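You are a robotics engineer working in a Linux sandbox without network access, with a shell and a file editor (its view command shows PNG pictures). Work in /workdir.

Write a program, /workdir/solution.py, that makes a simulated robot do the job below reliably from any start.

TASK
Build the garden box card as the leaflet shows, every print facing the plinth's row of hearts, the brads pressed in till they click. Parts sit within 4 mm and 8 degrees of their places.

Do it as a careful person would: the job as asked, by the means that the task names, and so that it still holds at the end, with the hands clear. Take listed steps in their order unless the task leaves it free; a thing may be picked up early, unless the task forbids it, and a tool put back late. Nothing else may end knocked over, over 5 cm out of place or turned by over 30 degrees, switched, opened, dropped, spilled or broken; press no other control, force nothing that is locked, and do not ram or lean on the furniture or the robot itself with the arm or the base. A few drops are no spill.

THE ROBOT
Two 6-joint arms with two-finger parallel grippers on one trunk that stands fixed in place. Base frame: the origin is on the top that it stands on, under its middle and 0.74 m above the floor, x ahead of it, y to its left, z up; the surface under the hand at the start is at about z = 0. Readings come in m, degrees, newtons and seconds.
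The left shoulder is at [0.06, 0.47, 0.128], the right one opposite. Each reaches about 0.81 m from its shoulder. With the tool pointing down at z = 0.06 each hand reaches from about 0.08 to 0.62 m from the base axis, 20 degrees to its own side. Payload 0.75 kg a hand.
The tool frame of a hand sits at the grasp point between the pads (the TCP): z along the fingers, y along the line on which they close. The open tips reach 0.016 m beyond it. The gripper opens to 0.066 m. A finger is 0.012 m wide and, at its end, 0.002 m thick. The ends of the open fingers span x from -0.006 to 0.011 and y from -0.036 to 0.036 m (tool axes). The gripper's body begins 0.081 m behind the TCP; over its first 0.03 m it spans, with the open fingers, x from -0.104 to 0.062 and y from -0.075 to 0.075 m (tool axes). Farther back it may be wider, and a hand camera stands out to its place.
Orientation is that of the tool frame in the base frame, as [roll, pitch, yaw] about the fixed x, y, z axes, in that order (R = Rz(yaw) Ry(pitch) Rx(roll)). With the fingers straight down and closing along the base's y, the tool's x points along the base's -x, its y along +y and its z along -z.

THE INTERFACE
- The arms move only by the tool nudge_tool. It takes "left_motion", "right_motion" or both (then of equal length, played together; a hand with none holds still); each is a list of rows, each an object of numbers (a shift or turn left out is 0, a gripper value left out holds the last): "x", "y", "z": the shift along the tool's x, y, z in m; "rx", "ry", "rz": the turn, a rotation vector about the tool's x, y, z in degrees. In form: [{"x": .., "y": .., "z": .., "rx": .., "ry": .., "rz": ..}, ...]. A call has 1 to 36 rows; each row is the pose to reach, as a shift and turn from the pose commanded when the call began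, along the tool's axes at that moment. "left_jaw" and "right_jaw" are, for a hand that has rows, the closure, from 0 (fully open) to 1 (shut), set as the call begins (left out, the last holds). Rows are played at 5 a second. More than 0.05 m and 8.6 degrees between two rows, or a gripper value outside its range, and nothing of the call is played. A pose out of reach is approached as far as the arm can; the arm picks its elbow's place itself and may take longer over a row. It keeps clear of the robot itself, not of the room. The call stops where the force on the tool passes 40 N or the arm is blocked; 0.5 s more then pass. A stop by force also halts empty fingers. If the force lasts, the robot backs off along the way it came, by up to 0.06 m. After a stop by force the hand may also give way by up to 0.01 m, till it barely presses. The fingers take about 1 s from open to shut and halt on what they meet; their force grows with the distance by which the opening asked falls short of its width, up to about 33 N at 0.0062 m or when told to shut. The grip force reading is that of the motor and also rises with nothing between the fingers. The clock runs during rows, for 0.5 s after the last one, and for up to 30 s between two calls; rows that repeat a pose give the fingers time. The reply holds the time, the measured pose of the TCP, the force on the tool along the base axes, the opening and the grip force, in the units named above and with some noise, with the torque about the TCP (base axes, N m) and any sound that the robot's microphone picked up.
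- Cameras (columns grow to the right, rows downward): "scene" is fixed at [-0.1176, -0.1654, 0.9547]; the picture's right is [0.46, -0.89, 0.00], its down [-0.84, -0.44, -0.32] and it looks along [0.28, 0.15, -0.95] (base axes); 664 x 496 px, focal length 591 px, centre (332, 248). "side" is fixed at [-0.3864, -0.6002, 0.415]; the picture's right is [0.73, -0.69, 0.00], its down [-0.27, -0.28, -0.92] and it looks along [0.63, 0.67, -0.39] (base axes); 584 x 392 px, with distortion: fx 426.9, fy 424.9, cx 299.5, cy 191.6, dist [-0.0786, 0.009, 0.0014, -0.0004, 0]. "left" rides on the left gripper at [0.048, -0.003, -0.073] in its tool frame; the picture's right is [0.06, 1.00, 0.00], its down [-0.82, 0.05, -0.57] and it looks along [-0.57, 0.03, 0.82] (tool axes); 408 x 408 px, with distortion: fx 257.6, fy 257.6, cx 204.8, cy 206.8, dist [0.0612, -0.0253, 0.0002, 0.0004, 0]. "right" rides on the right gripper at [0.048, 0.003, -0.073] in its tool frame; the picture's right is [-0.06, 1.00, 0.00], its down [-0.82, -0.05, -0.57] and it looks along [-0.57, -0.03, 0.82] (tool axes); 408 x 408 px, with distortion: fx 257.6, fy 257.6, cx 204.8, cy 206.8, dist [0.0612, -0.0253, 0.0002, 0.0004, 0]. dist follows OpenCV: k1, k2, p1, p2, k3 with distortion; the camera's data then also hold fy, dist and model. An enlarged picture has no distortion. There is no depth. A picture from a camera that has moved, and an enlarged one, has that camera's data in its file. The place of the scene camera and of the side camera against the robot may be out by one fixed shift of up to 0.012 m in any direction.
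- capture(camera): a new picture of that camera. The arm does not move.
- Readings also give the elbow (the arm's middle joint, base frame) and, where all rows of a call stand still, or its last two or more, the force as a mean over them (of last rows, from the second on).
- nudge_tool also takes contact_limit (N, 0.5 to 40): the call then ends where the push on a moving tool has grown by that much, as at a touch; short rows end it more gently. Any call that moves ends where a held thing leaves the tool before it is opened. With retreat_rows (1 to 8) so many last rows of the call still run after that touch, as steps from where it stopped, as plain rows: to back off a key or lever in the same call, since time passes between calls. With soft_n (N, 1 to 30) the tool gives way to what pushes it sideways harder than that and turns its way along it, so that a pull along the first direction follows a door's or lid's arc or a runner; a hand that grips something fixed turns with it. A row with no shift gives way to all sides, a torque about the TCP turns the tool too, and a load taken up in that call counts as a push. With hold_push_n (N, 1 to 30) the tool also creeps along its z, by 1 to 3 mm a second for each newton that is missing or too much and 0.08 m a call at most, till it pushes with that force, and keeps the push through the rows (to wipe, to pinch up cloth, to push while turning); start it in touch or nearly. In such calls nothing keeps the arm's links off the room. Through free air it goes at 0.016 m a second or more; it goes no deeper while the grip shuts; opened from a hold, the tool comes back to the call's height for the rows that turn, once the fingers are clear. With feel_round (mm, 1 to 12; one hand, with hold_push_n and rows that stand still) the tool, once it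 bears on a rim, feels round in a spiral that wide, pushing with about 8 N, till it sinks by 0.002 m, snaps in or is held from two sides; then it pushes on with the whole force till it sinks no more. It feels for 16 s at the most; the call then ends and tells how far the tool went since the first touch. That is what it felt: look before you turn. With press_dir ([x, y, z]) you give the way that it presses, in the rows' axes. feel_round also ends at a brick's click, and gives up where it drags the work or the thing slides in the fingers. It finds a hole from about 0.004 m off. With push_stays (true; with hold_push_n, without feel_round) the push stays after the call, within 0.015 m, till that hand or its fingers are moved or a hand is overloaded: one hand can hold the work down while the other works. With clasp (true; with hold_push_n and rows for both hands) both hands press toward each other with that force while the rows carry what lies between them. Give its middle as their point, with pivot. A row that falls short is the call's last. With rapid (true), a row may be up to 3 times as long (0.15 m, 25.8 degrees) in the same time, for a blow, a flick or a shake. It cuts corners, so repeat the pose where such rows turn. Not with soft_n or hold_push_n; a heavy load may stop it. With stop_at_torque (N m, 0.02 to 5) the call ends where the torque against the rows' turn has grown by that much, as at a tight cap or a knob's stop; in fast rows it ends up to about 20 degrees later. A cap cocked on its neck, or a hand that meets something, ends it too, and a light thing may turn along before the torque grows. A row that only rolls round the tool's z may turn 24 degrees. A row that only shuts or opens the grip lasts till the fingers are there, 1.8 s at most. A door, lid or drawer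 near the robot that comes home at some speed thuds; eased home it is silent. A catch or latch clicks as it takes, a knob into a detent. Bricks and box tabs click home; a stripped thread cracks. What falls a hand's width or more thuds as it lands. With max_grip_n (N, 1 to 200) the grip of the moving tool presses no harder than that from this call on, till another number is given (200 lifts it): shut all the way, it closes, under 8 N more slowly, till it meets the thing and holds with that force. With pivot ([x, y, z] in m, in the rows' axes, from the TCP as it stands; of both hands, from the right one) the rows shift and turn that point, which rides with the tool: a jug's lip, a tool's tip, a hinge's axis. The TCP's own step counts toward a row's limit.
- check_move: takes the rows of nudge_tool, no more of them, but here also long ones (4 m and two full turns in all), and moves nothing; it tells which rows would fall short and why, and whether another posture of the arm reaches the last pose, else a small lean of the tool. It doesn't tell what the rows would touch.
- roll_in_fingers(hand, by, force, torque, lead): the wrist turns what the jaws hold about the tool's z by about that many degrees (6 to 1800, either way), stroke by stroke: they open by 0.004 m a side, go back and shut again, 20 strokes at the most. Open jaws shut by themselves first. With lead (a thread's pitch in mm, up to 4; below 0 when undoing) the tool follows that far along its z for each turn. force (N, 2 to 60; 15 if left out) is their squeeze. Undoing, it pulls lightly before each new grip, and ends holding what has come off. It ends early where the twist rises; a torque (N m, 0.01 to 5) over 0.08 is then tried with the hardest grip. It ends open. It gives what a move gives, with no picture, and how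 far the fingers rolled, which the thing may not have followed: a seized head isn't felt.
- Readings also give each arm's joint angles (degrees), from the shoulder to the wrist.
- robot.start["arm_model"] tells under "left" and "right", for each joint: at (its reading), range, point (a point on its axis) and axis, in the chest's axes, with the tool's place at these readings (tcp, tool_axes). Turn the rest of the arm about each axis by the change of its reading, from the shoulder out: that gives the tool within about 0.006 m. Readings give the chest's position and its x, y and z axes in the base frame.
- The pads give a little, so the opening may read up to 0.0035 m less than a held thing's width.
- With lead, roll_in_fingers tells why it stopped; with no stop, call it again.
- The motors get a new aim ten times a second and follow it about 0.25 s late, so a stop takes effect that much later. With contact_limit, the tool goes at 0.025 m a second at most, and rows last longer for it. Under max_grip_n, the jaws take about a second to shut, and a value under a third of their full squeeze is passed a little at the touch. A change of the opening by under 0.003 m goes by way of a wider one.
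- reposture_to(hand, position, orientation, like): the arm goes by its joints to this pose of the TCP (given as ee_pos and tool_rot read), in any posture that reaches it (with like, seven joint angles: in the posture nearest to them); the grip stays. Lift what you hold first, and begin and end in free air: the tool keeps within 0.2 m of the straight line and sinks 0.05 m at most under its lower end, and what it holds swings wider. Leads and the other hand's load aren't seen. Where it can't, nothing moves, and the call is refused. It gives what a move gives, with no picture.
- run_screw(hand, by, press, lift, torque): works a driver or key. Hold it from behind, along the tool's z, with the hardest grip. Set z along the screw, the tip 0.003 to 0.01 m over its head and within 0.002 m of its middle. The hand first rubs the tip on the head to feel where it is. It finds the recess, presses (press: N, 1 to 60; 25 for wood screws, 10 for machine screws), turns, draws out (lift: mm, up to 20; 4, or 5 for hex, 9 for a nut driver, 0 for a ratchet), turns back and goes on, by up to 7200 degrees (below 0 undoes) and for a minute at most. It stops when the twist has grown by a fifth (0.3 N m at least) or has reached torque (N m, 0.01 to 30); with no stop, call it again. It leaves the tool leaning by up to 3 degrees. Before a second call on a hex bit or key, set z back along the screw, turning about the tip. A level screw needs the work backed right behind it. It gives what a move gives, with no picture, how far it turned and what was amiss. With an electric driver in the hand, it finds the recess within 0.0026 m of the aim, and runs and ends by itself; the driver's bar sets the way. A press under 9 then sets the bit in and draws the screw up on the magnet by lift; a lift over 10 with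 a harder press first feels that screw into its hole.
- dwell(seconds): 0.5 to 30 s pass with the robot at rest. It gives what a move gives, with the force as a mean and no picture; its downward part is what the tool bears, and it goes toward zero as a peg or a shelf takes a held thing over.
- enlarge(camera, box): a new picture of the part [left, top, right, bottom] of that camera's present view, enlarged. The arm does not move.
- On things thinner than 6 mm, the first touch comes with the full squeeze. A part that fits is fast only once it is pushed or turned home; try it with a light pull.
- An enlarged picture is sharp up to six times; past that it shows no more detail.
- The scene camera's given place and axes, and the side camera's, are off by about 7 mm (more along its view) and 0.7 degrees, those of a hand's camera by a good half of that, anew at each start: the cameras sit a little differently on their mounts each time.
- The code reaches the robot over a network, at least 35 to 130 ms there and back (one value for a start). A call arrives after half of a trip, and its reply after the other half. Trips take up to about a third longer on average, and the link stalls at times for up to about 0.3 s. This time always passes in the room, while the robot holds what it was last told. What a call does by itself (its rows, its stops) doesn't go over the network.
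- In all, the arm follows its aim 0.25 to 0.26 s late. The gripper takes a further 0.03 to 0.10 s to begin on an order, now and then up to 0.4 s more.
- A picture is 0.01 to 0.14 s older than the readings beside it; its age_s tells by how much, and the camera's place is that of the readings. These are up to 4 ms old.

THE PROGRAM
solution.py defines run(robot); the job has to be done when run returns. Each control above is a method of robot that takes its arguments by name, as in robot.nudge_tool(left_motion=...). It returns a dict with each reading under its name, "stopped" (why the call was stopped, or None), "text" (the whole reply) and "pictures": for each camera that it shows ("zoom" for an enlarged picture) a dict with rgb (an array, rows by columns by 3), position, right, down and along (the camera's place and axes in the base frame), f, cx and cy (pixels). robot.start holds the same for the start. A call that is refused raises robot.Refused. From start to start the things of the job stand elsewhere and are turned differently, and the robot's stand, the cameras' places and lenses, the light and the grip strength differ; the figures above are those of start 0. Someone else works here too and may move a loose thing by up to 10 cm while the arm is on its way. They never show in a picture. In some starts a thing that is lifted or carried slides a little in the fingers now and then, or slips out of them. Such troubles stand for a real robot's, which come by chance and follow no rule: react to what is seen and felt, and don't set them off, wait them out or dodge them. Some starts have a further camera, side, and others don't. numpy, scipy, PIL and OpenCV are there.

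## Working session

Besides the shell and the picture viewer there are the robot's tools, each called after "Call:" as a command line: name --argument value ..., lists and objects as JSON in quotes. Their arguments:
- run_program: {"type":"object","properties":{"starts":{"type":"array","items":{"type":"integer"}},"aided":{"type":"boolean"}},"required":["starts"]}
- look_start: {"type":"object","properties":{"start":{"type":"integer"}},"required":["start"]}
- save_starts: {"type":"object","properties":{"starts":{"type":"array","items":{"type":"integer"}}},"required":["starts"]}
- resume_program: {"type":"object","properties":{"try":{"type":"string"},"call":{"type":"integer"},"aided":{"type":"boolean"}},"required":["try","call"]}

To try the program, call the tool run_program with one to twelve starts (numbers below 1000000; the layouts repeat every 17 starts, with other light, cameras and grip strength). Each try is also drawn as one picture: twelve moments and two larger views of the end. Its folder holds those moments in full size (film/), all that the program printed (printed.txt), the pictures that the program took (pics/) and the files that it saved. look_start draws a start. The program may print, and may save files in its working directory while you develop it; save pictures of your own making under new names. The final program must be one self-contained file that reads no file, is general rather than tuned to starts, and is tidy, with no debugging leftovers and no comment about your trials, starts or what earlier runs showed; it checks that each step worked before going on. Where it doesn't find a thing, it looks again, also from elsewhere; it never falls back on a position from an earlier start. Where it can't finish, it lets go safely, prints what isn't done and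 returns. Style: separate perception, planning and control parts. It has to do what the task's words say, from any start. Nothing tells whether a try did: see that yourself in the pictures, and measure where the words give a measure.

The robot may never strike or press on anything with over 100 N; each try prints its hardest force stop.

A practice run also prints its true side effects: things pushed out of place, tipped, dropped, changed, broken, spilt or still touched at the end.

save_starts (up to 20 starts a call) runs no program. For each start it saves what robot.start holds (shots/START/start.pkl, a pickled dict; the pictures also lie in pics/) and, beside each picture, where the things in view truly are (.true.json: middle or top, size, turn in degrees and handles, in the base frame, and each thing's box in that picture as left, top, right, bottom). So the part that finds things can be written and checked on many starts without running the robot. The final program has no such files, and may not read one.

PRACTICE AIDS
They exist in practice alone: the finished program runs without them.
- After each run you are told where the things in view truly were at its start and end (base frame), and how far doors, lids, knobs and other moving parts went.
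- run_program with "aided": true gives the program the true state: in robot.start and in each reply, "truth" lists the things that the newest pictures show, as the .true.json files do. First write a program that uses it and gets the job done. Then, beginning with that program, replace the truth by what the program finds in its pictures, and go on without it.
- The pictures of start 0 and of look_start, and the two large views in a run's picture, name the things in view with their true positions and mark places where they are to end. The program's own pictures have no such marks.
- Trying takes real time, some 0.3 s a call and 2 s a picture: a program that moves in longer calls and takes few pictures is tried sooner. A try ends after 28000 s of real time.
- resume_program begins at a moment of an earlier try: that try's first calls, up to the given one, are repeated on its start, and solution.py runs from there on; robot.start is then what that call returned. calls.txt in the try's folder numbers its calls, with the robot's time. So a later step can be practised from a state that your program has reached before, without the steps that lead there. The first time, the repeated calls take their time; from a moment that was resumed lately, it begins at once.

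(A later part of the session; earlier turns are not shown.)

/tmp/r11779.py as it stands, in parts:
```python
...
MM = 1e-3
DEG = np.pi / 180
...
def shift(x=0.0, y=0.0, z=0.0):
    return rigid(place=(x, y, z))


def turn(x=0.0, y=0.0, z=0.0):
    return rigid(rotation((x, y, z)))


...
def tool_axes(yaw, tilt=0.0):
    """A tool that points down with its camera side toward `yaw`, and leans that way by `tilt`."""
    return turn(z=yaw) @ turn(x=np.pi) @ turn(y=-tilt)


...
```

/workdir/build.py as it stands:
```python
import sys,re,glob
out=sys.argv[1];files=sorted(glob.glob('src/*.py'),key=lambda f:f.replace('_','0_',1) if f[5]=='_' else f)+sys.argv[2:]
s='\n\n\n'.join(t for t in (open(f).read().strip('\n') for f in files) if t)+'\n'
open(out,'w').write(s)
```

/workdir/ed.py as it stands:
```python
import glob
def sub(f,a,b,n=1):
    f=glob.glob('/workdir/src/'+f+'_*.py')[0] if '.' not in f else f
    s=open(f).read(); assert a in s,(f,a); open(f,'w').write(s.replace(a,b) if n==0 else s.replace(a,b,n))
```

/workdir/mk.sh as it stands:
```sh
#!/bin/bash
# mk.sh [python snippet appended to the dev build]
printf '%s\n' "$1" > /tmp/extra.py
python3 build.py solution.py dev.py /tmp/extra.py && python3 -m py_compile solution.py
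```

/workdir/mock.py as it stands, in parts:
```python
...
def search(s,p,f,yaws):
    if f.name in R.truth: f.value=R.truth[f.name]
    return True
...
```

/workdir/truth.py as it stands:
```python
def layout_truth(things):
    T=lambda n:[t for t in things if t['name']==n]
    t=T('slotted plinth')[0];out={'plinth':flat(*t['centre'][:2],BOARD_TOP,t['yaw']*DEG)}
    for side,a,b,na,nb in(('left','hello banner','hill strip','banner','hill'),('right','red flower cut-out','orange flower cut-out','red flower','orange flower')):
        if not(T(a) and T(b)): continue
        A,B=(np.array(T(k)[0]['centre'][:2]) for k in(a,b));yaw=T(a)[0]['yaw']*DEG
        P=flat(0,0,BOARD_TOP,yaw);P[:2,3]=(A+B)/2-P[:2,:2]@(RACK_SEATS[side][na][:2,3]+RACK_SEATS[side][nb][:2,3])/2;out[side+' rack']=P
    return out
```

View /tmp/a.png

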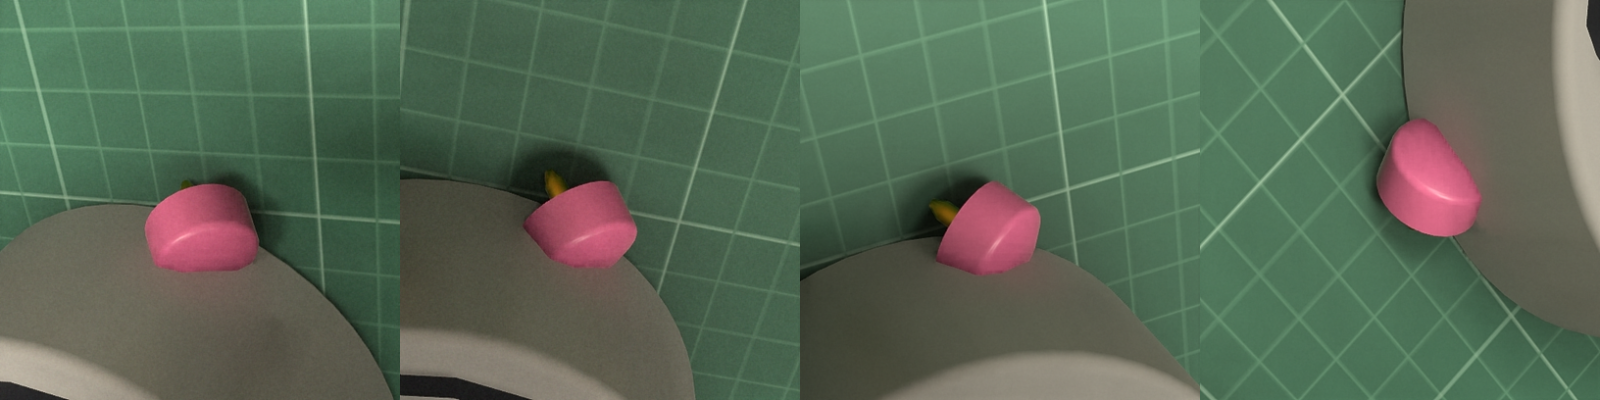

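```bash
cd /workdir && cat > /tmp/e.py <<'E'
from ed import sub
sub('f3','''        for yaw, tilt, roll, aside in itertools.product(range(0, 360, 15), range(-45, 46, 15), range(-30, 31, 10),
                                                        (0, 6, -6)):
            aim = shift(*middle) @ tool_axes(yaw * DEG, tilt * DEG) @ turn(x=roll * DEG) @ shift(x=aside * MM)
''','''        for yaw, tilt, roll in itertools.product(range(0, 360, 10), range(-45, 46, 15), range(-30, 31, 10)):
            aim = shift(*middle) @ tool_axes(yaw * DEG, tilt * DEG) @ turn(x=roll * DEG)
''')
sub('f3','''            cost = (tilt / 40) ** 2 + abs(aside) / 2 + (5 - beyond / MM) / 2
            if beyond > -2.5 * MM:
''','''            cost = (tilt / 40) ** 2 + (5 - beyond / MM) / 2
            if beyond > 0:
''')
E
PYTHONPATH=. python3 /tmp/e.py; grep -h bradplan runs/02[2-7]*/log.txt | python3 -c "
import sys,re,math
r=sorted(math.hypot(*map(float,re.search(r'at \[(\S+) (\S+)',l).groups())) for l in sys.stdin);print([round(v) for v in r[:12]])"; time python3 mock.py 14 2>&1 | tail -5; ./mk.sh ""; cp -r src /tmp/src_034
```

```text
[81, 88, 89, 90, 91, 92, 94, 95, 100, 102, 102, 102]
    ~~~~~~~~~~~~~~^^^^^^^^^^^^^
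  File "/workdir/mock.py", line 79, in tb
    if V or 1: print('    brad',p.side,p.angle,(p.source[:3,3]/MM).round(),'seat' if p.rest is None else ('rest',(p.rest[:3,3]/MM).round(),p.rest[:3,2].round(1)))
                                       ^^^^^^^
AttributeError: 'BradPlan' object has no attribute 'angle'
real	0m48.332s
user	0m48.353s
sys	0m0.100s
```

```bash
cd /workdir && sed -i 's/p.side,p.angle,/p.side,/' mock.py && python3 mock.py 14 2>&1 | tail -4; ./mk.sh ""
```

```text
    brad right [ 342. -308.    8.] seat
    brad right [144. -72.   8.] seat
    brad right [ 300. -330.    8.] seat
layout 14 522 154 775 65
```

Call:
run_program --starts '[78,87,88,90,92,93,96,98,100,101,102,106]'

```text
start 78: the program ran to its end; ended at 1394 s after 739 calls; force stops 0; side effects: none; picture: runs/034_start78/film.png
truly, at the start (base frame, m): slotted plinth middle [0.218, -0.014, 0.009], turned 103.0 degrees; sky panel middle [0.156, 0.271, 0.065], turned -89.0 degrees; tree cut-out middle [0.254, -0.255, 0.057], turned -90.0 degrees; cloud cut-out middle [0.254, -0.325, 0.058], turned -90.0 degrees; sun cut-out middle [0.254, -0.185, 0.062], turned -90.0 degrees; hill strip middle [0.115, 0.271, 0.038], turned -89.0 degrees; pink flower cut-out middle [0.2, -0.281, 0.041], turned -90.0 degrees; orange flower cut-out middle [0.2, -0.333, 0.044], turned -90.0 degrees; butterfly cut-out middle [0.2, -0.229, 0.047], turned -90.0 degrees; red flower cut-out middle [0.2, -0.177, 0.039], turned -90.0 degrees; meadow strip middle [0.073, 0.27, 0.028], turned -89.0 degrees; hello banner middle [0.031, 0.269, 0.022], turned -89.0 degrees; dotted side wall middle [0.199, 0.272, 0.071], turned -89.0 degrees; dotted side wall middle [0.241, 0.273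, 0.071], turned -89.0 degrees; roof strip middle [0.114, -0.255, 0.03], turned -90.0 degrees; pink brad middle [0.122, -0.111, 0.009], turned 25.0 degrees
truly, at the end (base frame, m): slotted plinth middle [0.19, 0.055, 0.009], turned -91.0 degrees; sky panel middle [0.247, 0.055, 0.063], turned -91.0 degrees; tree cut-out middle [0.221, 0.099, 0.055], turned -91.0 degrees; cloud cut-out middle [0.223, 0.055, 0.056], turned -90.0 degrees; sun cut-out middle [0.222, 0.011, 0.06], turned -91.0 degrees; hill strip middle [0.201, 0.056, 0.036], turned -91.0 degrees; pink flower cut-out middle [0.179, 0.106, 0.039], turned -90.0 degrees; orange flower cut-out middle [0.179, 0.073, 0.042], turned -90.0 degrees; butterfly cut-out middle [0.178, 0.038, 0.045], turned -91.0 degrees; red flower cut-out middle [0.178, 0.004, 0.037], turned -91.0 degrees; meadow strip middle [0.157, 0.056, 0.026], turned -91.0 degrees; hello banner middle [0.135, 0.056, 0.02], turned -91.0 degrees; dotted side wall middle [0.191, 0.13, 0.069], turned 179.0 degrees; dotted side wall middle [0.189, -0.019, 0.069], turned 179.0 degrees; roof strip middle [0.19, 0.056, 0.128], turned 89.0 degrees; pink brad middle [0.191, 0.101, 0.131], turned 62.0 degrees
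end 739 1394 2528

start 87: the program ran to its end; ended at 996 s after 587 calls; force stops 0; side effects: none; picture: runs/034_start87/film.png
truly, at the start (base frame, m): slotted plinth middle [0.202, 0.071, 0.009], turned -27.0 degrees; sky panel middle [0.169, 0.311, 0.065], turned -86.0 degrees; tree cut-out middle [0.254, -0.205, 0.057], turned -90.0 degrees; cloud cut-out middle [0.254, -0.275, 0.058], turned -90.0 degrees; sun cut-out middle [0.254, -0.135, 0.062], turned -90.0 degrees; hill strip middle [0.129, 0.308, 0.038], turned -86.0 degrees; pink flower cut-out middle [0.2, -0.231, 0.041], turned -90.0 degrees; orange flower cut-out middle [0.2, -0.283, 0.044], turned -90.0 degrees; butterfly cut-out middle [0.2, -0.179, 0.047], turned -90.0 degrees; red flower cut-out middle [0.2, -0.127, 0.039], turned -90.0 degrees; meadow strip middle [0.087, 0.305, 0.028], turned -86.0 degrees; hello banner middle [0.045, 0.302, 0.022], turned -86.0 degrees; dotted side wall middle [0.212, 0.314, 0.071], turned -86.0 degrees; dotted side wall middle [0.254, 0.317, 0.071], turned -86.0 degrees; roof strip middle [0.114, -0.205, 0.03], turned -90.0 degrees; pink brad middle [0.082, -0.068, 0.009], turned 167.0 degrees
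truly, at the end (base frame, m): slotted plinth middle [0.184, 0.056, 0.009], turned -90.0 degrees; sky panel middle [0.239, 0.056, 0.063], turned -90.0 degrees; tree cut-out middle [0.216, 0.1, 0.055], turned -90.0 degrees; cloud cut-out middle [0.217, 0.056, 0.056], turned -90.0 degrees; sun cut-out middle [0.217, 0.012, 0.06], turned -90.0 degrees; hill strip middle [0.195, 0.056, 0.036], turned -90.0 degrees; pink flower cut-out middle [0.174, 0.107, 0.039], turned -90.0 degrees; orange flower cut-out middle [0.173, 0.073, 0.042], turned -90.0 degrees; butterfly cut-out middle [0.173, 0.04, 0.045], turned -90.0 degrees; red flower cut-out middle [0.173, 0.006, 0.037], turned -90.0 degrees; meadow strip middle [0.151, 0.056, 0.026], turned -90.0 degrees; hello banner middle [0.129, 0.057, 0.02], turned -90.0 degrees; dotted side wall middle [0.184, 0.13, 0.069], turned 180.0 degrees; dotted side wall middle [0.184, -0.018, 0.069], turned 0.0 degrees; roof strip middle [0.184, 0.055, 0.128], turned -90.0 degrees; pink brad middle [0.293, 0.181, 0.009], turned -12.0 degrees
FAILED brad 1 Trouble('a brad does not go into its hole')
end 587 996 1926

start 88: the program ran to its end; ended at 1322 s after 738 calls; force stops 0; side effects: none; picture: runs/034_start88/film.png
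truly, at the start (base frame, m): slotted plinth middle [0.173, 0.005, 0.009], turned -13.0 degrees; sky panel middle [0.17, 0.265, 0.065], turned -90.0 degrees; tree cut-out middle [0.25, -0.265, 0.057], turned -88.0 degrees; cloud cut-out middle [0.252, -0.335, 0.058], turned -88.0 degrees; sun cut-out middle [0.247, -0.196, 0.062], turned -88.0 degrees; hill strip middle [0.129, 0.265, 0.038], turned -90.0 degrees; pink flower cut-out middle [0.197, -0.294, 0.041], turned -88.0 degrees; orange flower cut-out middle [0.199, -0.346, 0.044], turned -88.0 degrees; butterfly cut-out middle [0.195, -0.242, 0.047], turned -88.0 degrees; red flower cut-out middle [0.193, -0.19, 0.039], turned -88.0 degrees; meadow strip middle [0.087, 0.265, 0.028], turned -90.0 degrees; hello banner middle [0.045, 0.265, 0.022], turned -90.0 degrees; dotted side wall middle [0.213, 0.265, 0.071], turned -90.0 degrees; dotted side wall middle [0.255, 0.265, 0.071], turned -90.0 degrees; roof strip middle [0.11, -0.271, 0.03], turned -88.0 degrees; pink brad middle [0.09, -0.119, 0.009], turned 135.0 degrees
truly, at the end (base frame, m): slotted plinth middle [0.188, 0.056, 0.009], turned -92.0 degrees; sky panel middle [0.243, 0.054, 0.063], turned -92.0 degrees; tree cut-out middle [0.22, 0.098, 0.055], turned -92.0 degrees; cloud cut-out middle [0.219, 0.054, 0.056], turned -92.0 degrees; sun cut-out middle [0.219, 0.01, 0.06], turned -92.0 degrees; hill strip middle [0.199, 0.055, 0.036], turned -92.0 degrees; pink flower cut-out middle [0.178, 0.107, 0.039], turned -92.0 degrees; orange flower cut-out middle [0.177, 0.073, 0.042], turned -92.0 degrees; butterfly cut-out middle [0.176, 0.039, 0.045], turned -92.0 degrees; red flower cut-out middle [0.175, 0.005, 0.037], turned -92.0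 degrees; meadow strip middle [0.155, 0.057, 0.026], turned -92.0 degrees; hello banner middle [0.133, 0.058, 0.02], turned -92.0 degrees; dotted side wall middle [0.19, 0.129, 0.069], turned 178.0 degrees; dotted side wall middle [0.185, -0.019, 0.069], turned 178.0 degrees; roof strip middle [0.188, 0.056, 0.128], turned 88.0 degrees; pink brad middle [0.187, 0.011, 0.131], turned 43.0 degrees
end 738 1322 2525

start 90: the program ran to its end; ended at 1228 s after 716 calls; force stops 0; side effects: none; picture: runs/034_start90/film.png
truly, at the start (base frame, m): slotted plinth middle [0.149, 0.048, 0.009], turned -74.0 degrees; sky panel middle [0.17, 0.265, 0.065], turned -90.0 degrees; tree cut-out middle [0.244, -0.263, 0.057], turned -89.0 degrees; cloud cut-out middle [0.245, -0.333, 0.058], turned -89.0 degrees; sun cut-out middle [0.243, -0.193, 0.062], turned -89.0 degrees; hill strip middle [0.129, 0.265, 0.038], turned -90.0 degrees; pink flower cut-out middle [0.191, -0.29, 0.041], turned -89.0 degrees; orange flower cut-out middle [0.191, -0.342, 0.044], turned -89.0 degrees; butterfly cut-out middle [0.19, -0.238, 0.047], turned -89.0 degrees; red flower cut-out middle [0.189, -0.186, 0.039], turned -89.0 degrees; meadow strip middle [0.087, 0.265, 0.028], turned -90.0 degrees; hello banner middle [0.045, 0.265, 0.022], turned -90.0 degrees; dotted side wall middle [0.213, 0.265, 0.071], turned -90.0 degrees; dotted side wall middle [0.255, 0.265, 0.071], turned -90.0 degrees; roof strip middle [0.104, -0.265, 0.03], turned -89.0 degrees; pink brad middle [0.298, -0.195, 0.009], turned -168.0 degrees
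truly, at the end (base frame, m): slotted plinth middle [0.18, 0.059, 0.009], turned -91.0 degrees; sky panel middle [0.235, 0.058, 0.063], turned -91.0 degrees; tree cut-out middle [0.212, 0.102, 0.055], turned -91.0 degrees; cloud cut-out middle [0.213, 0.059, 0.056], turned -91.0 degrees; sun cut-out middle [0.212, 0.014, 0.06], turned -91.0 degrees; hill strip middle [0.191, 0.059, 0.036], turned -91.0 degrees; pink flower cut-out middle [0.17, 0.11, 0.039], turned -91.0 degrees; orange flower cut-out middle [0.17, 0.076, 0.042], turned -91.0 degrees; butterfly cut-out middle [0.169, 0.043, 0.045], turned -91.0 degrees; red flower cut-out middle [0.168, 0.009, 0.037], turned -91.0 degrees; meadow strip middle [0.147, 0.06, 0.026], turned -91.0 degrees; hello banner middle [0.125, 0.061, 0.02], turned -91.0 degrees; dotted side wall middle [0.182, 0.133, 0.069], turned 179.0 degrees; dotted side wall middle [0.178, -0.014, 0.069], turned 179.0 degrees; roof strip middle [0.179, 0.06, 0.128], turned -91.0 degrees; pink brad middle [0.179, 0.06, 0.131], turned -53.0 degrees
end 716 1228 2353

start 92: the program ran to its end; ended at 1093 s after 637 calls; force stops 1, the hardest at 40 N; side effects: none; picture: runs/034_start92/film.png
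truly, at the start (base frame, m): slotted plinth middle [0.201, 0.049, 0.009], turned 141.0 degrees; sky panel middle [0.162, 0.258, 0.065], turned -93.0 degrees; tree cut-out middle [0.249, -0.268, 0.057], turned -88.0 degrees; cloud cut-out middle [0.251, -0.338, 0.058], turned -88.0 degrees; sun cut-out middle [0.246, -0.198, 0.062], turned -88.0 degrees; hill strip middle [0.122, 0.26, 0.038], turned -93.0 degrees; pink flower cut-out middle [0.196, -0.296, 0.041], turned -88.0 degrees; orange flower cut-out middle [0.198, -0.348, 0.044], turned -88.0 degrees; butterfly cut-out middle [0.194, -0.244, 0.047], turned -88.0 degrees; red flower cut-out middle [0.192, -0.192, 0.039], turned -88.0 degrees; meadow strip middle [0.08, 0.262, 0.028], turned -93.0 degrees; hello banner middle [0.038, 0.265, 0.022], turned -93.0 degrees; dotted side wall middle [0.206, 0.256, 0.071], turned -93.0 degrees; dotted side wall middle [0.248, 0.253, 0.071], turned -93.0 degrees; roof strip middle [0.109, -0.273, 0.03], turned -88.0 degrees; pink brad middle [0.222, -0.112, 0.009], turned -76.0 degrees
truly, at the end (base frame, m): slotted plinth middle [0.193, 0.06, 0.009], turned -90.0 degrees; sky panel middle [0.248, 0.06, 0.063], turned -90.0 degrees; tree cut-out middle [0.224, 0.104, 0.055], turned -90.0 degrees; cloud cut-out middle [0.226, 0.06, 0.056], turned -90.0 degrees; sun cut-out middle [0.226, 0.016, 0.06], turned -90.0 degrees; hill strip middle [0.204, 0.061, 0.036], turned -90.0 degrees; pink flower cut-out middle [0.182, 0.111, 0.039], turned -90.0 degrees; orange flower cut-out middle [0.182, 0.077, 0.042], turned -90.0 degrees; butterfly cut-out middle [0.182, 0.043, 0.045], turned -90.0 degrees; red flower cut-out middle [0.182, 0.009, 0.037], turned -90.0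 degrees; meadow strip middle [0.16, 0.06, 0.026], turned -90.0 degrees; hello banner middle [0.138, 0.061, 0.02], turned -90.0 degrees; dotted side wall middle [0.193, 0.135, 0.069], turned -180.0 degrees; dotted side wall middle [0.193, -0.014, 0.069], turned 180.0 degrees; roof strip middle [0.192, 0.061, 0.128], turned 90.0 degrees; pink brad middle [0.192, 0.016, 0.131], turned -87.0 degrees
end 637 1092 2251

start 93: the program ran to its end; ended at 1113 s after 622 calls; force stops 0; side effects: none; picture: runs/034_start93/film.png
truly, at the start (base frame, m): slotted plinth middle [0.196, 0.044, 0.009], turned -152.0 degrees; sky panel middle [0.17, 0.265, 0.065], turned -90.0 degrees; tree cut-out middle [0.254, -0.255, 0.057], turned -90.0 degrees; cloud cut-out middle [0.254, -0.325, 0.058], turned -90.0 degrees; sun cut-out middle [0.254, -0.185, 0.062], turned -90.0 degrees; hill strip middle [0.129, 0.265, 0.038], turned -90.0 degrees; pink flower cut-out middle [0.2, -0.281, 0.041], turned -90.0 degrees; orange flower cut-out middle [0.2, -0.333, 0.044], turned -90.0 degrees; butterfly cut-out middle [0.2, -0.229, 0.047], turned -90.0 degrees; red flower cut-out middle [0.2, -0.177, 0.039], turned -90.0 degrees; meadow strip middle [0.087, 0.265, 0.028], turned -90.0 degrees; hello banner middle [0.045, 0.265, 0.022], turned -90.0 degrees; dotted side wall middle [0.213, 0.265, 0.071], turned -90.0 degrees; dotted side wall middle [0.255, 0.265, 0.071], turned -90.0 degrees; roof strip middle [0.114, -0.255, 0.03], turned -90.0 degrees; pink brad middle [-0.022, -0.175, 0.009], turned -68.0 degrees
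truly, at the end (base frame, m): slotted plinth middle [0.184, 0.056, 0.009], turned -90.0 degrees; sky panel middle [0.239, 0.056, 0.063], turned -90.0 degrees; tree cut-out middle [0.215, 0.101, 0.055], turned -90.0 degrees; cloud cut-out middle [0.219, 0.056, 0.056], turned -90.0 degrees; sun cut-out middle [0.217, 0.012, 0.06], turned -90.0 degrees; hill strip middle [0.195, 0.056, 0.036], turned -90.0 degrees; pink flower cut-out middle [0.173, 0.107, 0.039], turned -90.0 degrees; orange flower cut-out middle [0.173, 0.073, 0.042], turned -90.0 degrees; butterfly cut-out middle [0.173, 0.039, 0.045], turned -90.0 degrees; red flower cut-out middle [0.173, 0.005, 0.037], turned -90.0 degrees; meadow strip middle [0.151, 0.057, 0.026], turned -90.0 degrees; hello banner middle [0.129, 0.057, 0.02], turned -90.0 degrees; dotted side wall middle [0.184, 0.131, 0.069], turned 180.0 degrees; dotted side wall middle [0.184, -0.018, 0.069], turned 180.0 degrees; roof strip middle [0.183, 0.056, 0.128], turned 90.0 degrees; pink brad middle [0.183, 0.011, 0.131], turned -156.0 degrees
end 622 1113 2130

start 96: the program ran to its end; ended at 1090 s after 626 calls; force stops 0; side effects: none; picture: runs/034_start96/film.png
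truly, at the start (base frame, m): slotted plinth middle [0.212, 0.033, 0.009], turned 144.0 degrees; sky panel middle [0.168, 0.271, 0.065], turned -87.0 degrees; tree cut-out middle [0.256, -0.26, 0.057], turned -88.0 degrees; cloud cut-out middle [0.259, -0.33, 0.058], turned -88.0 degrees; sun cut-out middle [0.254, -0.19, 0.062], turned -88.0 degrees; hill strip middle [0.128, 0.269, 0.038], turned -87.0 degrees; pink flower cut-out middle [0.203, -0.288, 0.041], turned -88.0 degrees; orange flower cut-out middle [0.205, -0.34, 0.044], turned -88.0 degrees; butterfly cut-out middle [0.201, -0.236, 0.047], turned -88.0 degrees; red flower cut-out middle [0.2, -0.184, 0.039], turned -88.0 degrees; meadow strip middle [0.086, 0.266, 0.028], turned -87.0 degrees; hello banner middle [0.044, 0.264, 0.022], turned -87.0 degrees; dotted side wall middle [0.212, 0.274, 0.071], turned -87.0 degrees; dotted side wall middle [0.254, 0.276, 0.071], turned -87.0 degrees; roof strip middle [0.116, -0.265, 0.03], turned -88.0 degrees; pink brad middle [0.315, -0.163, 0.009], turned 114.0 degrees
truly, at the end (base frame, m): slotted plinth middle [0.192, 0.06, 0.009], turned -90.0 degrees; sky panel middle [0.25, 0.06, 0.063], turned -90.0 degrees; tree cut-out middle [0.224, 0.105, 0.055], turned -90.0 degrees; cloud cut-out middle [0.225, 0.06, 0.056], turned -90.0 degrees; sun cut-out middle [0.225, 0.016, 0.06], turned -90.0 degrees; hill strip middle [0.203, 0.06, 0.036], turned -90.0 degrees; pink flower cut-out middle [0.182, 0.111, 0.039], turned -90.0 degrees; orange flower cut-out middle [0.181, 0.077, 0.042], turned -90.0 degrees; butterfly cut-out middle [0.181, 0.044, 0.045], turned -91.0 degrees; red flower cut-out middle [0.181, 0.009, 0.037], turned -90.0 degrees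; meadow strip middle [0.159, 0.061, 0.026], turned -90.0 degrees; hello banner middle [0.137, 0.061, 0.02], turned -90.0 degrees; dotted side wall middle [0.192, 0.134, 0.069], turned 180.0 degrees; dotted side wall middle [0.191, -0.013, 0.069], turned 180.0 degrees; roof strip middle [0.191, 0.061, 0.128], turned 90.0 degrees; pink brad middle [0.191, 0.016, 0.131], turned 104.0 degrees
end 626 1090 2095

start 98: the program ran to its end; ended at 1098 s after 622 calls; force stops 0; side effects: none; picture: runs/034_start98/film.png
truly, at the start (base frame, m): slotted plinth middle [0.217, 0.003, 0.009], turned 89.0 degrees; sky panel middle [0.149, 0.269, 0.065], turned -91.0 degrees; tree cut-out middle [0.254, -0.255, 0.057], turned -90.0 degrees; cloud cut-out middle [0.254, -0.325, 0.058], turned -90.0 degrees; sun cut-out middle [0.254, -0.185, 0.062], turned -90.0 degrees; hill strip middle [0.109, 0.27, 0.038], turned -91.0 degrees; pink flower cut-out middle [0.2, -0.281, 0.041], turned -90.0 degrees; orange flower cut-out middle [0.2, -0.333, 0.044], turned -90.0 degrees; butterfly cut-out middle [0.2, -0.229, 0.047], turned -90.0 degrees; red flower cut-out middle [0.2, -0.177, 0.039], turned -90.0 degrees; meadow strip middle [0.067, 0.271, 0.028], turned -91.0 degrees; hello banner middle [0.025, 0.271, 0.022], turned -91.0 degrees; dotted side wall middle [0.193, 0.269, 0.071], turned -91.0 degrees; dotted side wall middle [0.235, 0.268, 0.071], turned -91.0 degrees; roof strip middle [0.114, -0.255, 0.03], turned -90.0 degrees; pink brad middle [0.32, -0.121, 0.009], turned -4.0 degrees
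truly, at the end (base frame, m): slotted plinth middle [0.194, 0.058, 0.009], turned -90.0 degrees; sky panel middle [0.252, 0.058, 0.063], turned -90.0 degrees; tree cut-out middle [0.228, 0.102, 0.055], turned -90.0 degrees; cloud cut-out middle [0.227, 0.058, 0.056], turned -90.0 degrees; sun cut-out middle [0.227, 0.014, 0.06], turned -90.0 degrees; hill strip middle [0.205, 0.058, 0.036], turned -90.0 degrees; pink flower cut-out middle [0.184, 0.109, 0.039], turned -90.0 degrees; orange flower cut-out middle [0.183, 0.075, 0.042], turned -90.0 degrees; butterfly cut-out middle [0.183, 0.041, 0.045], turned -90.0 degrees; red flower cut-out middle [0.183, 0.007, 0.037], turned -90.0 degrees; meadow strip middle [0.161, 0.059, 0.026], turned -90.0 degrees; hello banner middle [0.139, 0.059, 0.02], turned -90.0 degrees; dotted side wall middle [0.194, 0.132, 0.069], turned 180.0 degrees; dotted side wall middle [0.194, -0.016, 0.069], turned 180.0 degrees; roof strip middle [0.194, 0.057, 0.128], turned 89.0 degrees; pink brad middle [0.195, 0.102, 0.131], turned 128.0 degrees
end 622 1098 2241

start 100: the program ran to its end; ended at 1081 s after 614 calls; force stops 0; side effects: none; picture: runs/034_start100/film.png
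truly, at the start (base frame, m): slotted plinth middle [0.217, 0.057, 0.009], turned 35.0 degrees; sky panel middle [0.17, 0.265, 0.065], turned -90.0 degrees; tree cut-out middle [0.254, -0.255, 0.057], turned -90.0 degrees; cloud cut-out middle [0.254, -0.325, 0.058], turned -90.0 degrees; sun cut-out middle [0.254, -0.185, 0.062], turned -90.0 degrees; hill strip middle [0.129, 0.265, 0.038], turned -90.0 degrees; pink flower cut-out middle [0.2, -0.281, 0.041], turned -90.0 degrees; orange flower cut-out middle [0.2, -0.333, 0.044], turned -90.0 degrees; butterfly cut-out middle [0.2, -0.229, 0.047], turned -90.0 degrees; red flower cut-out middle [0.2, -0.177, 0.039], turned -90.0 degrees; meadow strip middle [0.087, 0.265, 0.028], turned -90.0 degrees; hello banner middle [0.045, 0.265, 0.022], turned -90.0 degrees; dotted side wall middle [0.213, 0.265, 0.071], turned -90.0 degrees; dotted side wall middle [0.255, 0.265, 0.071], turned -90.0 degrees; roof strip middle [0.114, -0.255, 0.03], turned -90.0 degrees; pink brad middle [0.334, -0.326, 0.009], turned -53.0 degrees
truly, at the end (base frame, m): slotted plinth middle [0.192, 0.057, 0.009], turned -89.0 degrees; sky panel middle [0.247, 0.058, 0.063], turned -89.0 degrees; tree cut-out middle [0.223, 0.102, 0.055], turned -89.0 degrees; cloud cut-out middle [0.225, 0.057, 0.056], turned -89.0 degrees; sun cut-out middle [0.225, 0.013, 0.06], turned -89.0 degrees; hill strip middle [0.203, 0.057, 0.036], turned -89.0 degrees; pink flower cut-out middle [0.18, 0.108, 0.039], turned -89.0 degrees; orange flower cut-out middle [0.181, 0.074, 0.042], turned -89.0 degrees; butterfly cut-out middle [0.181, 0.04, 0.045], turned -89.0 degrees; red flower cut-out middle [0.182, 0.006, 0.037], turned -89.0 degrees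; meadow strip middle [0.159, 0.057, 0.026], turned -89.0 degrees; hello banner middle [0.137, 0.057, 0.02], turned -89.0 degrees; dotted side wall middle [0.191, 0.131, 0.069], turned -179.0 degrees; dotted side wall middle [0.193, -0.017, 0.069], turned -179.0 degrees; roof strip middle [0.192, 0.058, 0.128], turned -89.0 degrees; pink brad middle [0.192, 0.103, 0.131], turned 95.0 degrees
end 614 1081 2150

start 101: the program ran to its end; ended at 1163 s after 645 calls; force stops 0; side effects: none; picture: runs/034_start101/film.png
truly, at the start (base frame, m): slotted plinth middle [0.191, 0.042, 0.009], turned -23.0 degrees; sky panel middle [0.169, 0.269, 0.065], turned -90.0 degrees; tree cut-out middle [0.254, -0.255, 0.057], turned -90.0 degrees; cloud cut-out middle [0.254, -0.325, 0.058], turned -90.0 degrees; sun cut-out middle [0.254, -0.185, 0.062], turned -90.0 degrees; hill strip middle [0.129, 0.269, 0.038], turned -90.0 degrees; pink flower cut-out middle [0.2, -0.281, 0.041], turned -90.0 degrees; orange flower cut-out middle [0.2, -0.333, 0.044], turned -90.0 degrees; butterfly cut-out middle [0.2, -0.229, 0.047], turned -90.0 degrees; red flower cut-out middle [0.2, -0.177, 0.039], turned -90.0 degrees; meadow strip middle [0.087, 0.268, 0.028], turned -90.0 degrees; hello banner middle [0.045, 0.268, 0.022], turned -90.0 degrees; dotted side wall middle [0.213, 0.269, 0.071], turned -90.0 degrees; dotted side wall middle [0.255, 0.27, 0.071], turned -90.0 degrees; roof strip middle [0.114, -0.255, 0.03], turned -90.0 degrees; pink brad middle [0.188, -0.083, 0.009], turned -9.0 degrees
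truly, at the end (base frame, m): slotted plinth middle [0.187, 0.056, 0.009], turned -90.0 degrees; sky panel middle [0.244, 0.057, 0.063], turned -90.0 degrees; tree cut-out middle [0.218, 0.1, 0.055], turned -90.0 degrees; cloud cut-out middle [0.22, 0.056, 0.056], turned -90.0 degrees; sun cut-out middle [0.22, 0.012, 0.06], turned -90.0 degrees; hill strip middle [0.198, 0.056, 0.036], turned -90.0 degrees; pink flower cut-out middle [0.176, 0.107, 0.039], turned -90.0 degrees; orange flower cut-out middle [0.176, 0.073, 0.042], turned -90.0 degrees; butterfly cut-out middle [0.176, 0.039, 0.045], turned -90.0 degrees; red flower cut-out middle [0.176, 0.005, 0.037], turned -90.0 degrees; meadow strip middle [0.154, 0.056, 0.026], turned -90.0 degrees; hello banner middle [0.132, 0.056, 0.02], turned -90.0 degrees; dotted side wall middle [0.187, 0.13, 0.069], turned -180.0 degrees; dotted side wall middle [0.187, -0.018, 0.069], turned -180.0 degrees; roof strip middle [0.187, 0.057, 0.128], turned 90.0 degrees; pink brad middle [0.187, 0.012, 0.131], turned -122.0 degrees
end 645 1163 2279

start 102: the program ran to its end; ended at 1149 s after 651 calls; force stops 0; side effects: none; picture: runs/034_start102/film.png
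truly, at the start (base frame, m): slotted plinth middle [0.22, 0.023, 0.009], turned -174.0 degrees; sky panel middle [0.158, 0.27, 0.065], turned -92.0 degrees; tree cut-out middle [0.246, -0.258, 0.057], turned -87.0 degrees; cloud cut-out middle [0.249, -0.328, 0.058], turned -87.0 degrees; sun cut-out middle [0.242, -0.188, 0.062], turned -87.0 degrees; hill strip middle [0.117, 0.271, 0.038], turned -92.0 degrees; pink flower cut-out middle [0.193, -0.287, 0.041], turned -87.0 degrees; orange flower cut-out middle [0.196, -0.339, 0.044], turned -87.0 degrees; butterfly cut-out middle [0.191, -0.235, 0.047], turned -87.0 degrees; red flower cut-out middle [0.188, -0.183, 0.039], turned -87.0 degrees; meadow strip middle [0.075, 0.273, 0.028], turned -92.0 degrees; hello banner middle [0.033, 0.274, 0.022], turned -92.0 degrees; dotted side wall middle [0.201, 0.268, 0.071], turned -92.0 degrees; dotted side wall middle [0.243, 0.266, 0.071], turned -92.0 degrees; roof strip middle [0.106, -0.265, 0.03], turned -87.0 degrees; pink brad middle [0.049, 0.119, 0.009], turned -52.0 degrees
truly, at the end (base frame, m): slotted plinth middle [0.193, 0.06, 0.009], turned -89.0 degrees; sky panel middle [0.248, 0.061, 0.063], turned -89.0 degrees; tree cut-out middle [0.224, 0.105, 0.055], turned -89.0 degrees; cloud cut-out middle [0.226, 0.06, 0.056], turned -89.0 degrees; sun cut-out middle [0.227, 0.016, 0.06], turned -89.0 degrees; hill strip middle [0.204, 0.06, 0.036], turned -89.0 degrees; pink flower cut-out middle [0.181, 0.111, 0.039], turned -89.0 degrees; orange flower cut-out middle [0.182, 0.077, 0.042], turned -89.0 degrees; butterfly cut-out middle [0.183, 0.042, 0.045], turned -89.0 degrees; red flower cut-out middle [0.183, 0.008, 0.037], turned -89.0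 degrees; meadow strip middle [0.16, 0.059, 0.026], turned -89.0 degrees; hello banner middle [0.138, 0.059, 0.02], turned -89.0 degrees; dotted side wall middle [0.192, 0.134, 0.069], turned -179.0 degrees; dotted side wall middle [0.195, -0.014, 0.069], turned -179.0 degrees; roof strip middle [0.193, 0.061, 0.128], turned 91.0 degrees; pink brad middle [0.193, 0.106, 0.131], turned -111.0 degrees
end 651 1149 2179

start 106: the program ran to its end; ended at 1180 s after 653 calls; force stops 0; side effects: none; picture: runs/034_start106/film.png
truly, at the start (base frame, m): slotted plinth middle [0.215, 0.03, 0.009], turned 74.0 degrees; sky panel middle [0.167, 0.272, 0.065], turned -87.0 degrees; tree cut-out middle [0.253, -0.257, 0.057], turned -90.0 degrees; cloud cut-out middle [0.254, -0.327, 0.058], turned -90.0 degrees; sun cut-out middle [0.253, -0.187, 0.062], turned -90.0 degrees; hill strip middle [0.126, 0.27, 0.038], turned -87.0 degrees; pink flower cut-out middle [0.2, -0.283, 0.041], turned -90.0 degrees; orange flower cut-out middle [0.2, -0.335, 0.044], turned -90.0 degrees; butterfly cut-out middle [0.199, -0.231, 0.047], turned -90.0 degrees; red flower cut-out middle [0.199, -0.179, 0.039], turned -90.0 degrees; meadow strip middle [0.084, 0.268, 0.028], turned -87.0 degrees; hello banner middle [0.042, 0.266, 0.022], turned -87.0 degrees; dotted side wall middle [0.21, 0.274, 0.071], turned -87.0 degrees; dotted side wall middle [0.252, 0.276, 0.071], turned -87.0 degrees; roof strip middle [0.113, -0.258, 0.03], turned -90.0 degrees; pink brad middle [-0.003, 0.138, 0.009], turned -119.0 degrees
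truly, at the end (base frame, m): slotted plinth middle [0.188, 0.056, 0.009], turned -89.0 degrees; sky panel middle [0.243, 0.057, 0.063], turned -89.0 degrees; tree cut-out middle [0.22, 0.1, 0.055], turned -89.0 degrees; cloud cut-out middle [0.221, 0.056, 0.056], turned -88.0 degrees; sun cut-out middle [0.222, 0.012, 0.06], turned -89.0 degrees; hill strip middle [0.199, 0.056, 0.036], turned -89.0 degrees; pink flower cut-out middle [0.176, 0.106, 0.039], turned -89.0 degrees; orange flower cut-out middle [0.177, 0.072, 0.042], turned -88.0 degrees; butterfly cut-out middle [0.177, 0.038, 0.045], turned -89.0 degrees; red flower cut-out middle [0.178, 0.004, 0.037], turned -89.0 degrees; meadow strip middle [0.155, 0.055, 0.026], turned -89.0 degrees; hello banner middle [0.133, 0.055, 0.02], turned -88.0 degrees; dotted side wall middle [0.187, 0.13, 0.069], turned -179.0 degrees; dotted side wall middle [0.19, -0.018, 0.069], turned -179.0 degrees; roof strip middle [0.188, 0.055, 0.128], turned 91.0 degrees; pink brad middle [0.188, 0.1, 0.131], turned -149.0 degrees
end 653 1180 2224
```

```bash
cd /workdir; grep -n "SHORT\|STOPPED\|LOST\|BACKOFF" runs/034*/log.txt | cut -c1-230; sed -n '/== brad 1/,$p' runs/034_start87/log.txt | grep -v "^ *\(File\|~\|\^\)" | cut -c1-200 | head -150
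```

```text
runs/034_start78/log.txt:34:  38 LOST brad 1
runs/034_start88/log.txt:492: 535 LOST brad 1
runs/034_start90/log.txt:604: 638 STOPPED stopped in row 19 (right hand): the arm was blocked (arm near the robot's body); the commanded pose is now the measured one
runs/034_start90/log.txt:605: 638 BACKOFF right False []
runs/034_start90/log.txt:612: 648 SHORT right hand out of reach, approached as far as the arm can: row 15 (row 15: the arm would meet the robot's body; short by 0.009 m and 0.0 degrees)
runs/034_start90/log.txt:613: 648 BACKOFF right False []
runs/034_start90/log.txt:620: 659 SHORT right hand out of reach, approached as far as the arm can: row 3 (row 3: the arm would meet the robot's body; short by 0.004 m and 0.0 degrees)
runs/034_start90/log.txt:621: 659 BACKOFF right False []
runs/034_start90/log.txt:628: 669 SHORT right hand out of reach, approached as far as the arm can: row 15 (row 15: the arm would meet the robot's body; short by 0.009 m and 0.0 degrees)
runs/034_start90/log.txt:629: 669 BACKOFF right False []
runs/034_start92/log.txt:582: 585 STOPPED stopped in row 1 (right hand): the force on the tool passed its limit at 40 N (the readings are from after the stop); the commanded pose is now the measured one
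runs/034_start92/log.txt:585: 588 LOST brad 3
 505 == brad 1 sim 841 real 1638
 508   see 199 right -> right rack OK rig102:0.99 rel [0.9 1.4 -0.4 -0.1 -0.0 0.3] own [0.9 1.5 -0.0 -0.0 -0.0 0.3] 1.1s
 509   sight right [85.1 -64.1 11.0] {0: (0, 0.953), 44: (170, 0.913), 90: (230, 0.86), 180: (0, 0.831)}
 511   see 200 right -> right rack OK rig35:1.00 rel [-1.3 -1.3 0.1 -0.0 0.0 -0.0] own [-1.2 -1.2 0.0 -0.0 0.0 -0.0] 0.9s
 512   sight right [85.1 -64.1 11.0] {0: (0, 0.972), 44: (10, 0.928), 90: (320, 0.869), 180: (0, 0.826)}
 512   see 201 right -> brad 1 OK bra88:0.98 rel [-0.2 0.2 -0.3 0.4 0.3 -1.6] own [-0.2 0.2 -0.2 0.4 0.3 -1.6] 0.4s
 512   bradplan left grip [ 0. -0. -1.] [ 0. -1.  0.] at [81.7 -66.5 7.8] axis [0.01 0.   1.  ] hole -45 spin 59 0.1s
 516   see 202 left -> brad 1 OK bra86:1.00 rel [-0.5 1.4 -0.7 -0.4 0.8 -0.2] own [-0.4 1.4 -0.3 -0.4 0.8 -0.2] 0.7s
 518   see 203 left -> brad 1 OK bra88:0.97 rel [-0.1 0.0 -0.2 -0.0 0.1 -0.2] own [-0.1 0.0 -0.1 -0.0 0.1 -0.2] 0.5s
 519   settle left 1 [0.8 1.4 -3.7] -> [0.9 -0.0 0.9]
 521   settle left 1 [0.7 -0.6 2.6] -> [0.1 -0.2 0.8]
 523   gap left [0.0] [16.2] 32.8
 524   touch left err [0.1 -1.8 -2.2] F [-0.4, 0.8, -1.5] gap 0.0162
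 527   see 204 right -> plinth OK pli36:1.00 ban67:0.97 mea93:0.90 sky115:0.70 lef96:0.92 rig104:0.92 but8:0.75 pin49:0.92 ora58:0.86 roo152:0.98 rel [-0.2 0.9 1.4 0.1 0.2 -0.0] own [0.2 -0.1 0.0 0.0 
 527   see 205 right -> left wall OK lef96:0.92 rel [0.0 -0.0 0.0 -0.4 0.0 -0.0] own [0.0 0.0 0.0 -0.4 -0.0 -0.0] 0.1s
 527   see 206 right -> right wall OK rig104:0.88 rel [-0.0 -0.0 -0.0 -0.0 -0.0 0.0] own [0.0 0.0 -0.0 -0.0 -0.0 0.0] 0.1s
 527   see 207 right -> roof OK roo158:0.99 rel [0.5 -0.0 0.2 0.1 0.0 0.0] own [0.5 -0.0 0.0 0.1 -0.0 0.0] 0.1s
 531   see 208 left -> roof OK roo63:0.90 rel [-0.2 0.3 0.4 -0.1 -0.1 -0.1] own [-0.0 0.0 -0.0 -0.1 -0.0 -0.1] 0.5s
 531   see 209 left -> brad 1 OK bra39:0.92 rel [0.2 0.2 -1.5 -0.1 0.2 -0.0] own [0.2 0.2 -1.5 -0.0 0.2 -0.0] 0.1s
 532   touch left err [0.9 -0.3 1.9] F [-0.3, -0.7, 1.8] gap 0.0162
 534   see 210 right -> roof OK roo72:0.99 rel [-0.0 1.2 0.4 0.0 0.1 -0.1] own [0.0 0.0 -0.0 -0.1 0.0 0.0] 0.5s
 534   see 211 right -> brad 1 OK bra45:0.98 rel [0.0 0.3 1.3 -0.2 -1.6 0.0] own [0.4 0.1 1.0 -0.2 -1.5 -0.0] 0.1s
 538   settle left 4 [1.0 -0.2 2.6] -> [0.1 0.1 0.3]
 539   touch left err [0.8 -3.4 4.4] F [0.7, -0.4, 10.1] gap 0.0162
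 540   see 212 right -> roof OK roo60:0.97 rel [1.8 -0.2 0.0 -0.0 0.0 0.1] own [1.7 -0.2 0.0 -0.0 0.0 0.1] 0.6s
 540   see 213 right -> brad 1 OK bra38:1.00 rel [-0.5 0.0 0.4 0.0 0.9 -0.0] own [-0.5 0.0 0.4 0.0 0.9 -0.0] 0.1s
 541   touch left err [-1.0 -1.9 -0.4] F [-0.1, -1.1, -1.5] gap 0.0162
 542   see 214 right -> roof OK roo69:0.74 rel [0.0 -0.0 0.0 0.0 -0.0 0.0] own [-0.0 -0.0 0.0 0.0 -0.0 0.0] 0.3s
 542   see 215 right -> brad 1 OK bra39:0.97 rel [-0.0 0.0 0.1 0.1 0.1 0.0] own [0.0 0.0 0.1 0.1 0.1 0.0] 0.1s
 544   settle left 2 [-1.1 -1.9 1.8] -> [0.1 -0.2 0.1]
 545   touch left err [0.6 -3.0 4.9] F [0.8, -2.5, 13.9] gap 0.0162
 546   see 216 right -> roof OK roo58:0.95 rel [0.5 0.1 0.0 -0.0 0.0 -0.0] own [0.5 0.1 0.0 -0.0 0.0 -0.0] 0.4s
 546   see 217 right -> brad 1 OK bra36:1.00 rel [-0.0 0.0 -0.2 -0.0 0.5 -0.0] own [-0.0 0.0 -0.2 -0.0 0.5 -0.0] 0.1s
 547   touch left err [0.1 -1.0 2.9] F [0.2, -0.7, -3.4] gap 0.0162
 548   see 218 right -> roof OK roo74:0.74 rel [-0.0 -0.0 0.0 0.0 -0.0 0.0] own [-0.0 -0.0 0.0 0.0 -0.0 0.0] 0.5s
 548   see 219 right -> brad 1 OK bra43:0.98 rel [0.1 0.1 -0.1 0.1 -0.8 -0.0] own [0.1 0.0 -0.0 0.1 -0.8 -0.0] 0.1s
 549   settle left 1 [0.3 -1.2 4.9] -> [-0.2 -0.5 -0.7]
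 550   touch left err [-0.0 -2.7 4.6] F [0.8, -2.2, 12.4] gap 0.0162
 551   see 220 right -> roof OK roo57:0.96 rel [0.4 0.0 0.0 -0.0 0.0 -0.0] own [0.3 0.0 0.0 -0.0 0.0 -0.0] 0.5s
 551   see 221 right -> brad 1 OK bra38:1.00 rel [0.0 0.0 0.0 -0.0 0.3 -0.0] own [0.0 0.0 0.0 -0.0 0.3 -0.0] 0.1s
 552   touch left err [0.6 -1.2 1.4] F [0.1, -0.7, -2.5] gap 0.0162
 553   see 222 right -> roof OK roo73:0.70 rel [0.1 -0.0 0.0 -0.0 -0.0 0.0] own [0.0 -0.0 0.0 -0.0 -0.0 0.0] 0.8s
 553   see 223 right -> brad 1 OK bra42:1.00 rel [-0.2 -0.0 0.1 0.1 0.1 0.0] own [-0.1 -0.0 0.0 0.1 0.1 -0.0] 0.2s
 555   settle left 2 [0.5 -1.1 3.4] -> [-0.2 0.2 -1.4]
 556   touch left err [-0.6 -1.9 4.6] F [-1.2, -1.4, 10.7] gap 0.0162
 557   see 224 right -> roof OK roo57:0.95 rel [-0.4 -0.1 0.0 -0.0 0.0 -0.0] own [-0.4 -0.1 0.0 -0.0 0.0 -0.0] 1.5s
 557   see 225 right -> brad 1 OK bra36:1.00 rel [-0.3 0.0 0.2 0.0 -0.2 -0.0] own [-0.3 0.0 0.2 0.0 -0.2 -0.0] 0.4s
 558   touch left err [-0.6 -1.9 2.2] F [-1.0, 1.3, -1.4] gap 0.0162
 559   see 226 right -> roof OK roo73:0.67 rel [0.0 0.1 0.0 0.0 0.0 0.0] own [0.0 0.1 0.0 0.0 0.0 0.0] 1.1s
 559   see 227 right -> brad 1 OK bra39:0.97 rel [0.0 0.0 0.0 0.0 -0.5 -0.0] own [0.0 0.0 0.0 0.0 -0.5 -0.0] 0.2s
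 563   settle left 4 [-0.6 -2.0 4.2] -> [-0.0 0.5 -0.6]
 564   touch left err [-0.5 -1.6 4.5] F [0.2, -1.9, 12.8] gap 0.0162
 565   see 228 right -> roof OK roo58:0.98 rel [-0.0 -0.0 0.0 -0.0 0.0 0.0] own [-0.1 -0.0 0.0 -0.0 0.0 0.0] 0.5s
 565   see 229 right -> brad 1 OK bra32:1.00 rel [-0.0 0.0 0.3 0.0 0.4 -0.0] own [-0.0 0.0 0.3 0.0 0.4 -0.0] 0.2s
 566   touch left err [-0.7 0.7 -0.4] F [-0.6, -0.4, -1.4] gap 0.0162
 567   see 230 right -> roof OK roo68:0.74 rel [-0.1 0.0 0.0 0.0 0.0 0.0] own [-0.1 0.0 0.0 0.0 0.0 0.0] 0.5s
 567   see 231 right -> brad 1 OK bra40:0.97 rel [0.0 0.0 -0.2 0.0 -0.3 -0.0] own [0.0 0.0 -0.1 0.0 -0.3 -0.0] 0.1s
 571   settle left 4 [-0.7 0.7 1.5] -> [0.5 0.4 0.4]
 572   touch left err [0.4 -2.1 4.8] F [0.8, -1.8, 11.4] gap 0.0162
 573   see 232 right -> roof OK roo62:0.95 rel [0.3 -0.2 0.0 -0.0 0.0 -0.0] own [0.3 -0.2 0.0 -0.0 0.0 -0.0] 0.5s
 573   see 233 right -> brad 1 OK bra34:1.00 rel [0.1 0.0 -0.3 -0.0 0.6 -0.0] own [0.1 0.0 -0.3 -0.0 0.6 -0.0] 0.1s
 573 Traceback (most recent call last):
    try: step(); status(B)
    yield brad.name, lambda brad=brad: self.insist(self.build_brad, brad)
    return step(*arguments)
    self.seat_brad(self.arms[self.plans[brad].side], brad)
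    raise Trouble("a brad does not go into its hole")
<run_path>.Trouble: a brad does not go into its hole

 574   touch left err [1.0 -1.1 0.1] F [0.6, 0.7, -2.7] gap 0.0162
 579   touch left err [-0.4 1.5 0.3] F [0.3, -0.3, 1.8] gap 0.0162
 580   gap left [24.2] [24.1] 0.1
 581   touch left err [1.0 -1.0 2.7] F [-0.1, -0.1, -2.5] gap 0.0241
 583   gap right [66.0] [65.7] 0.1
 584   touch right err [1.9 -0.7 -2.6] F [-0.1, 0.3, -2.8] gap 0.0657
```

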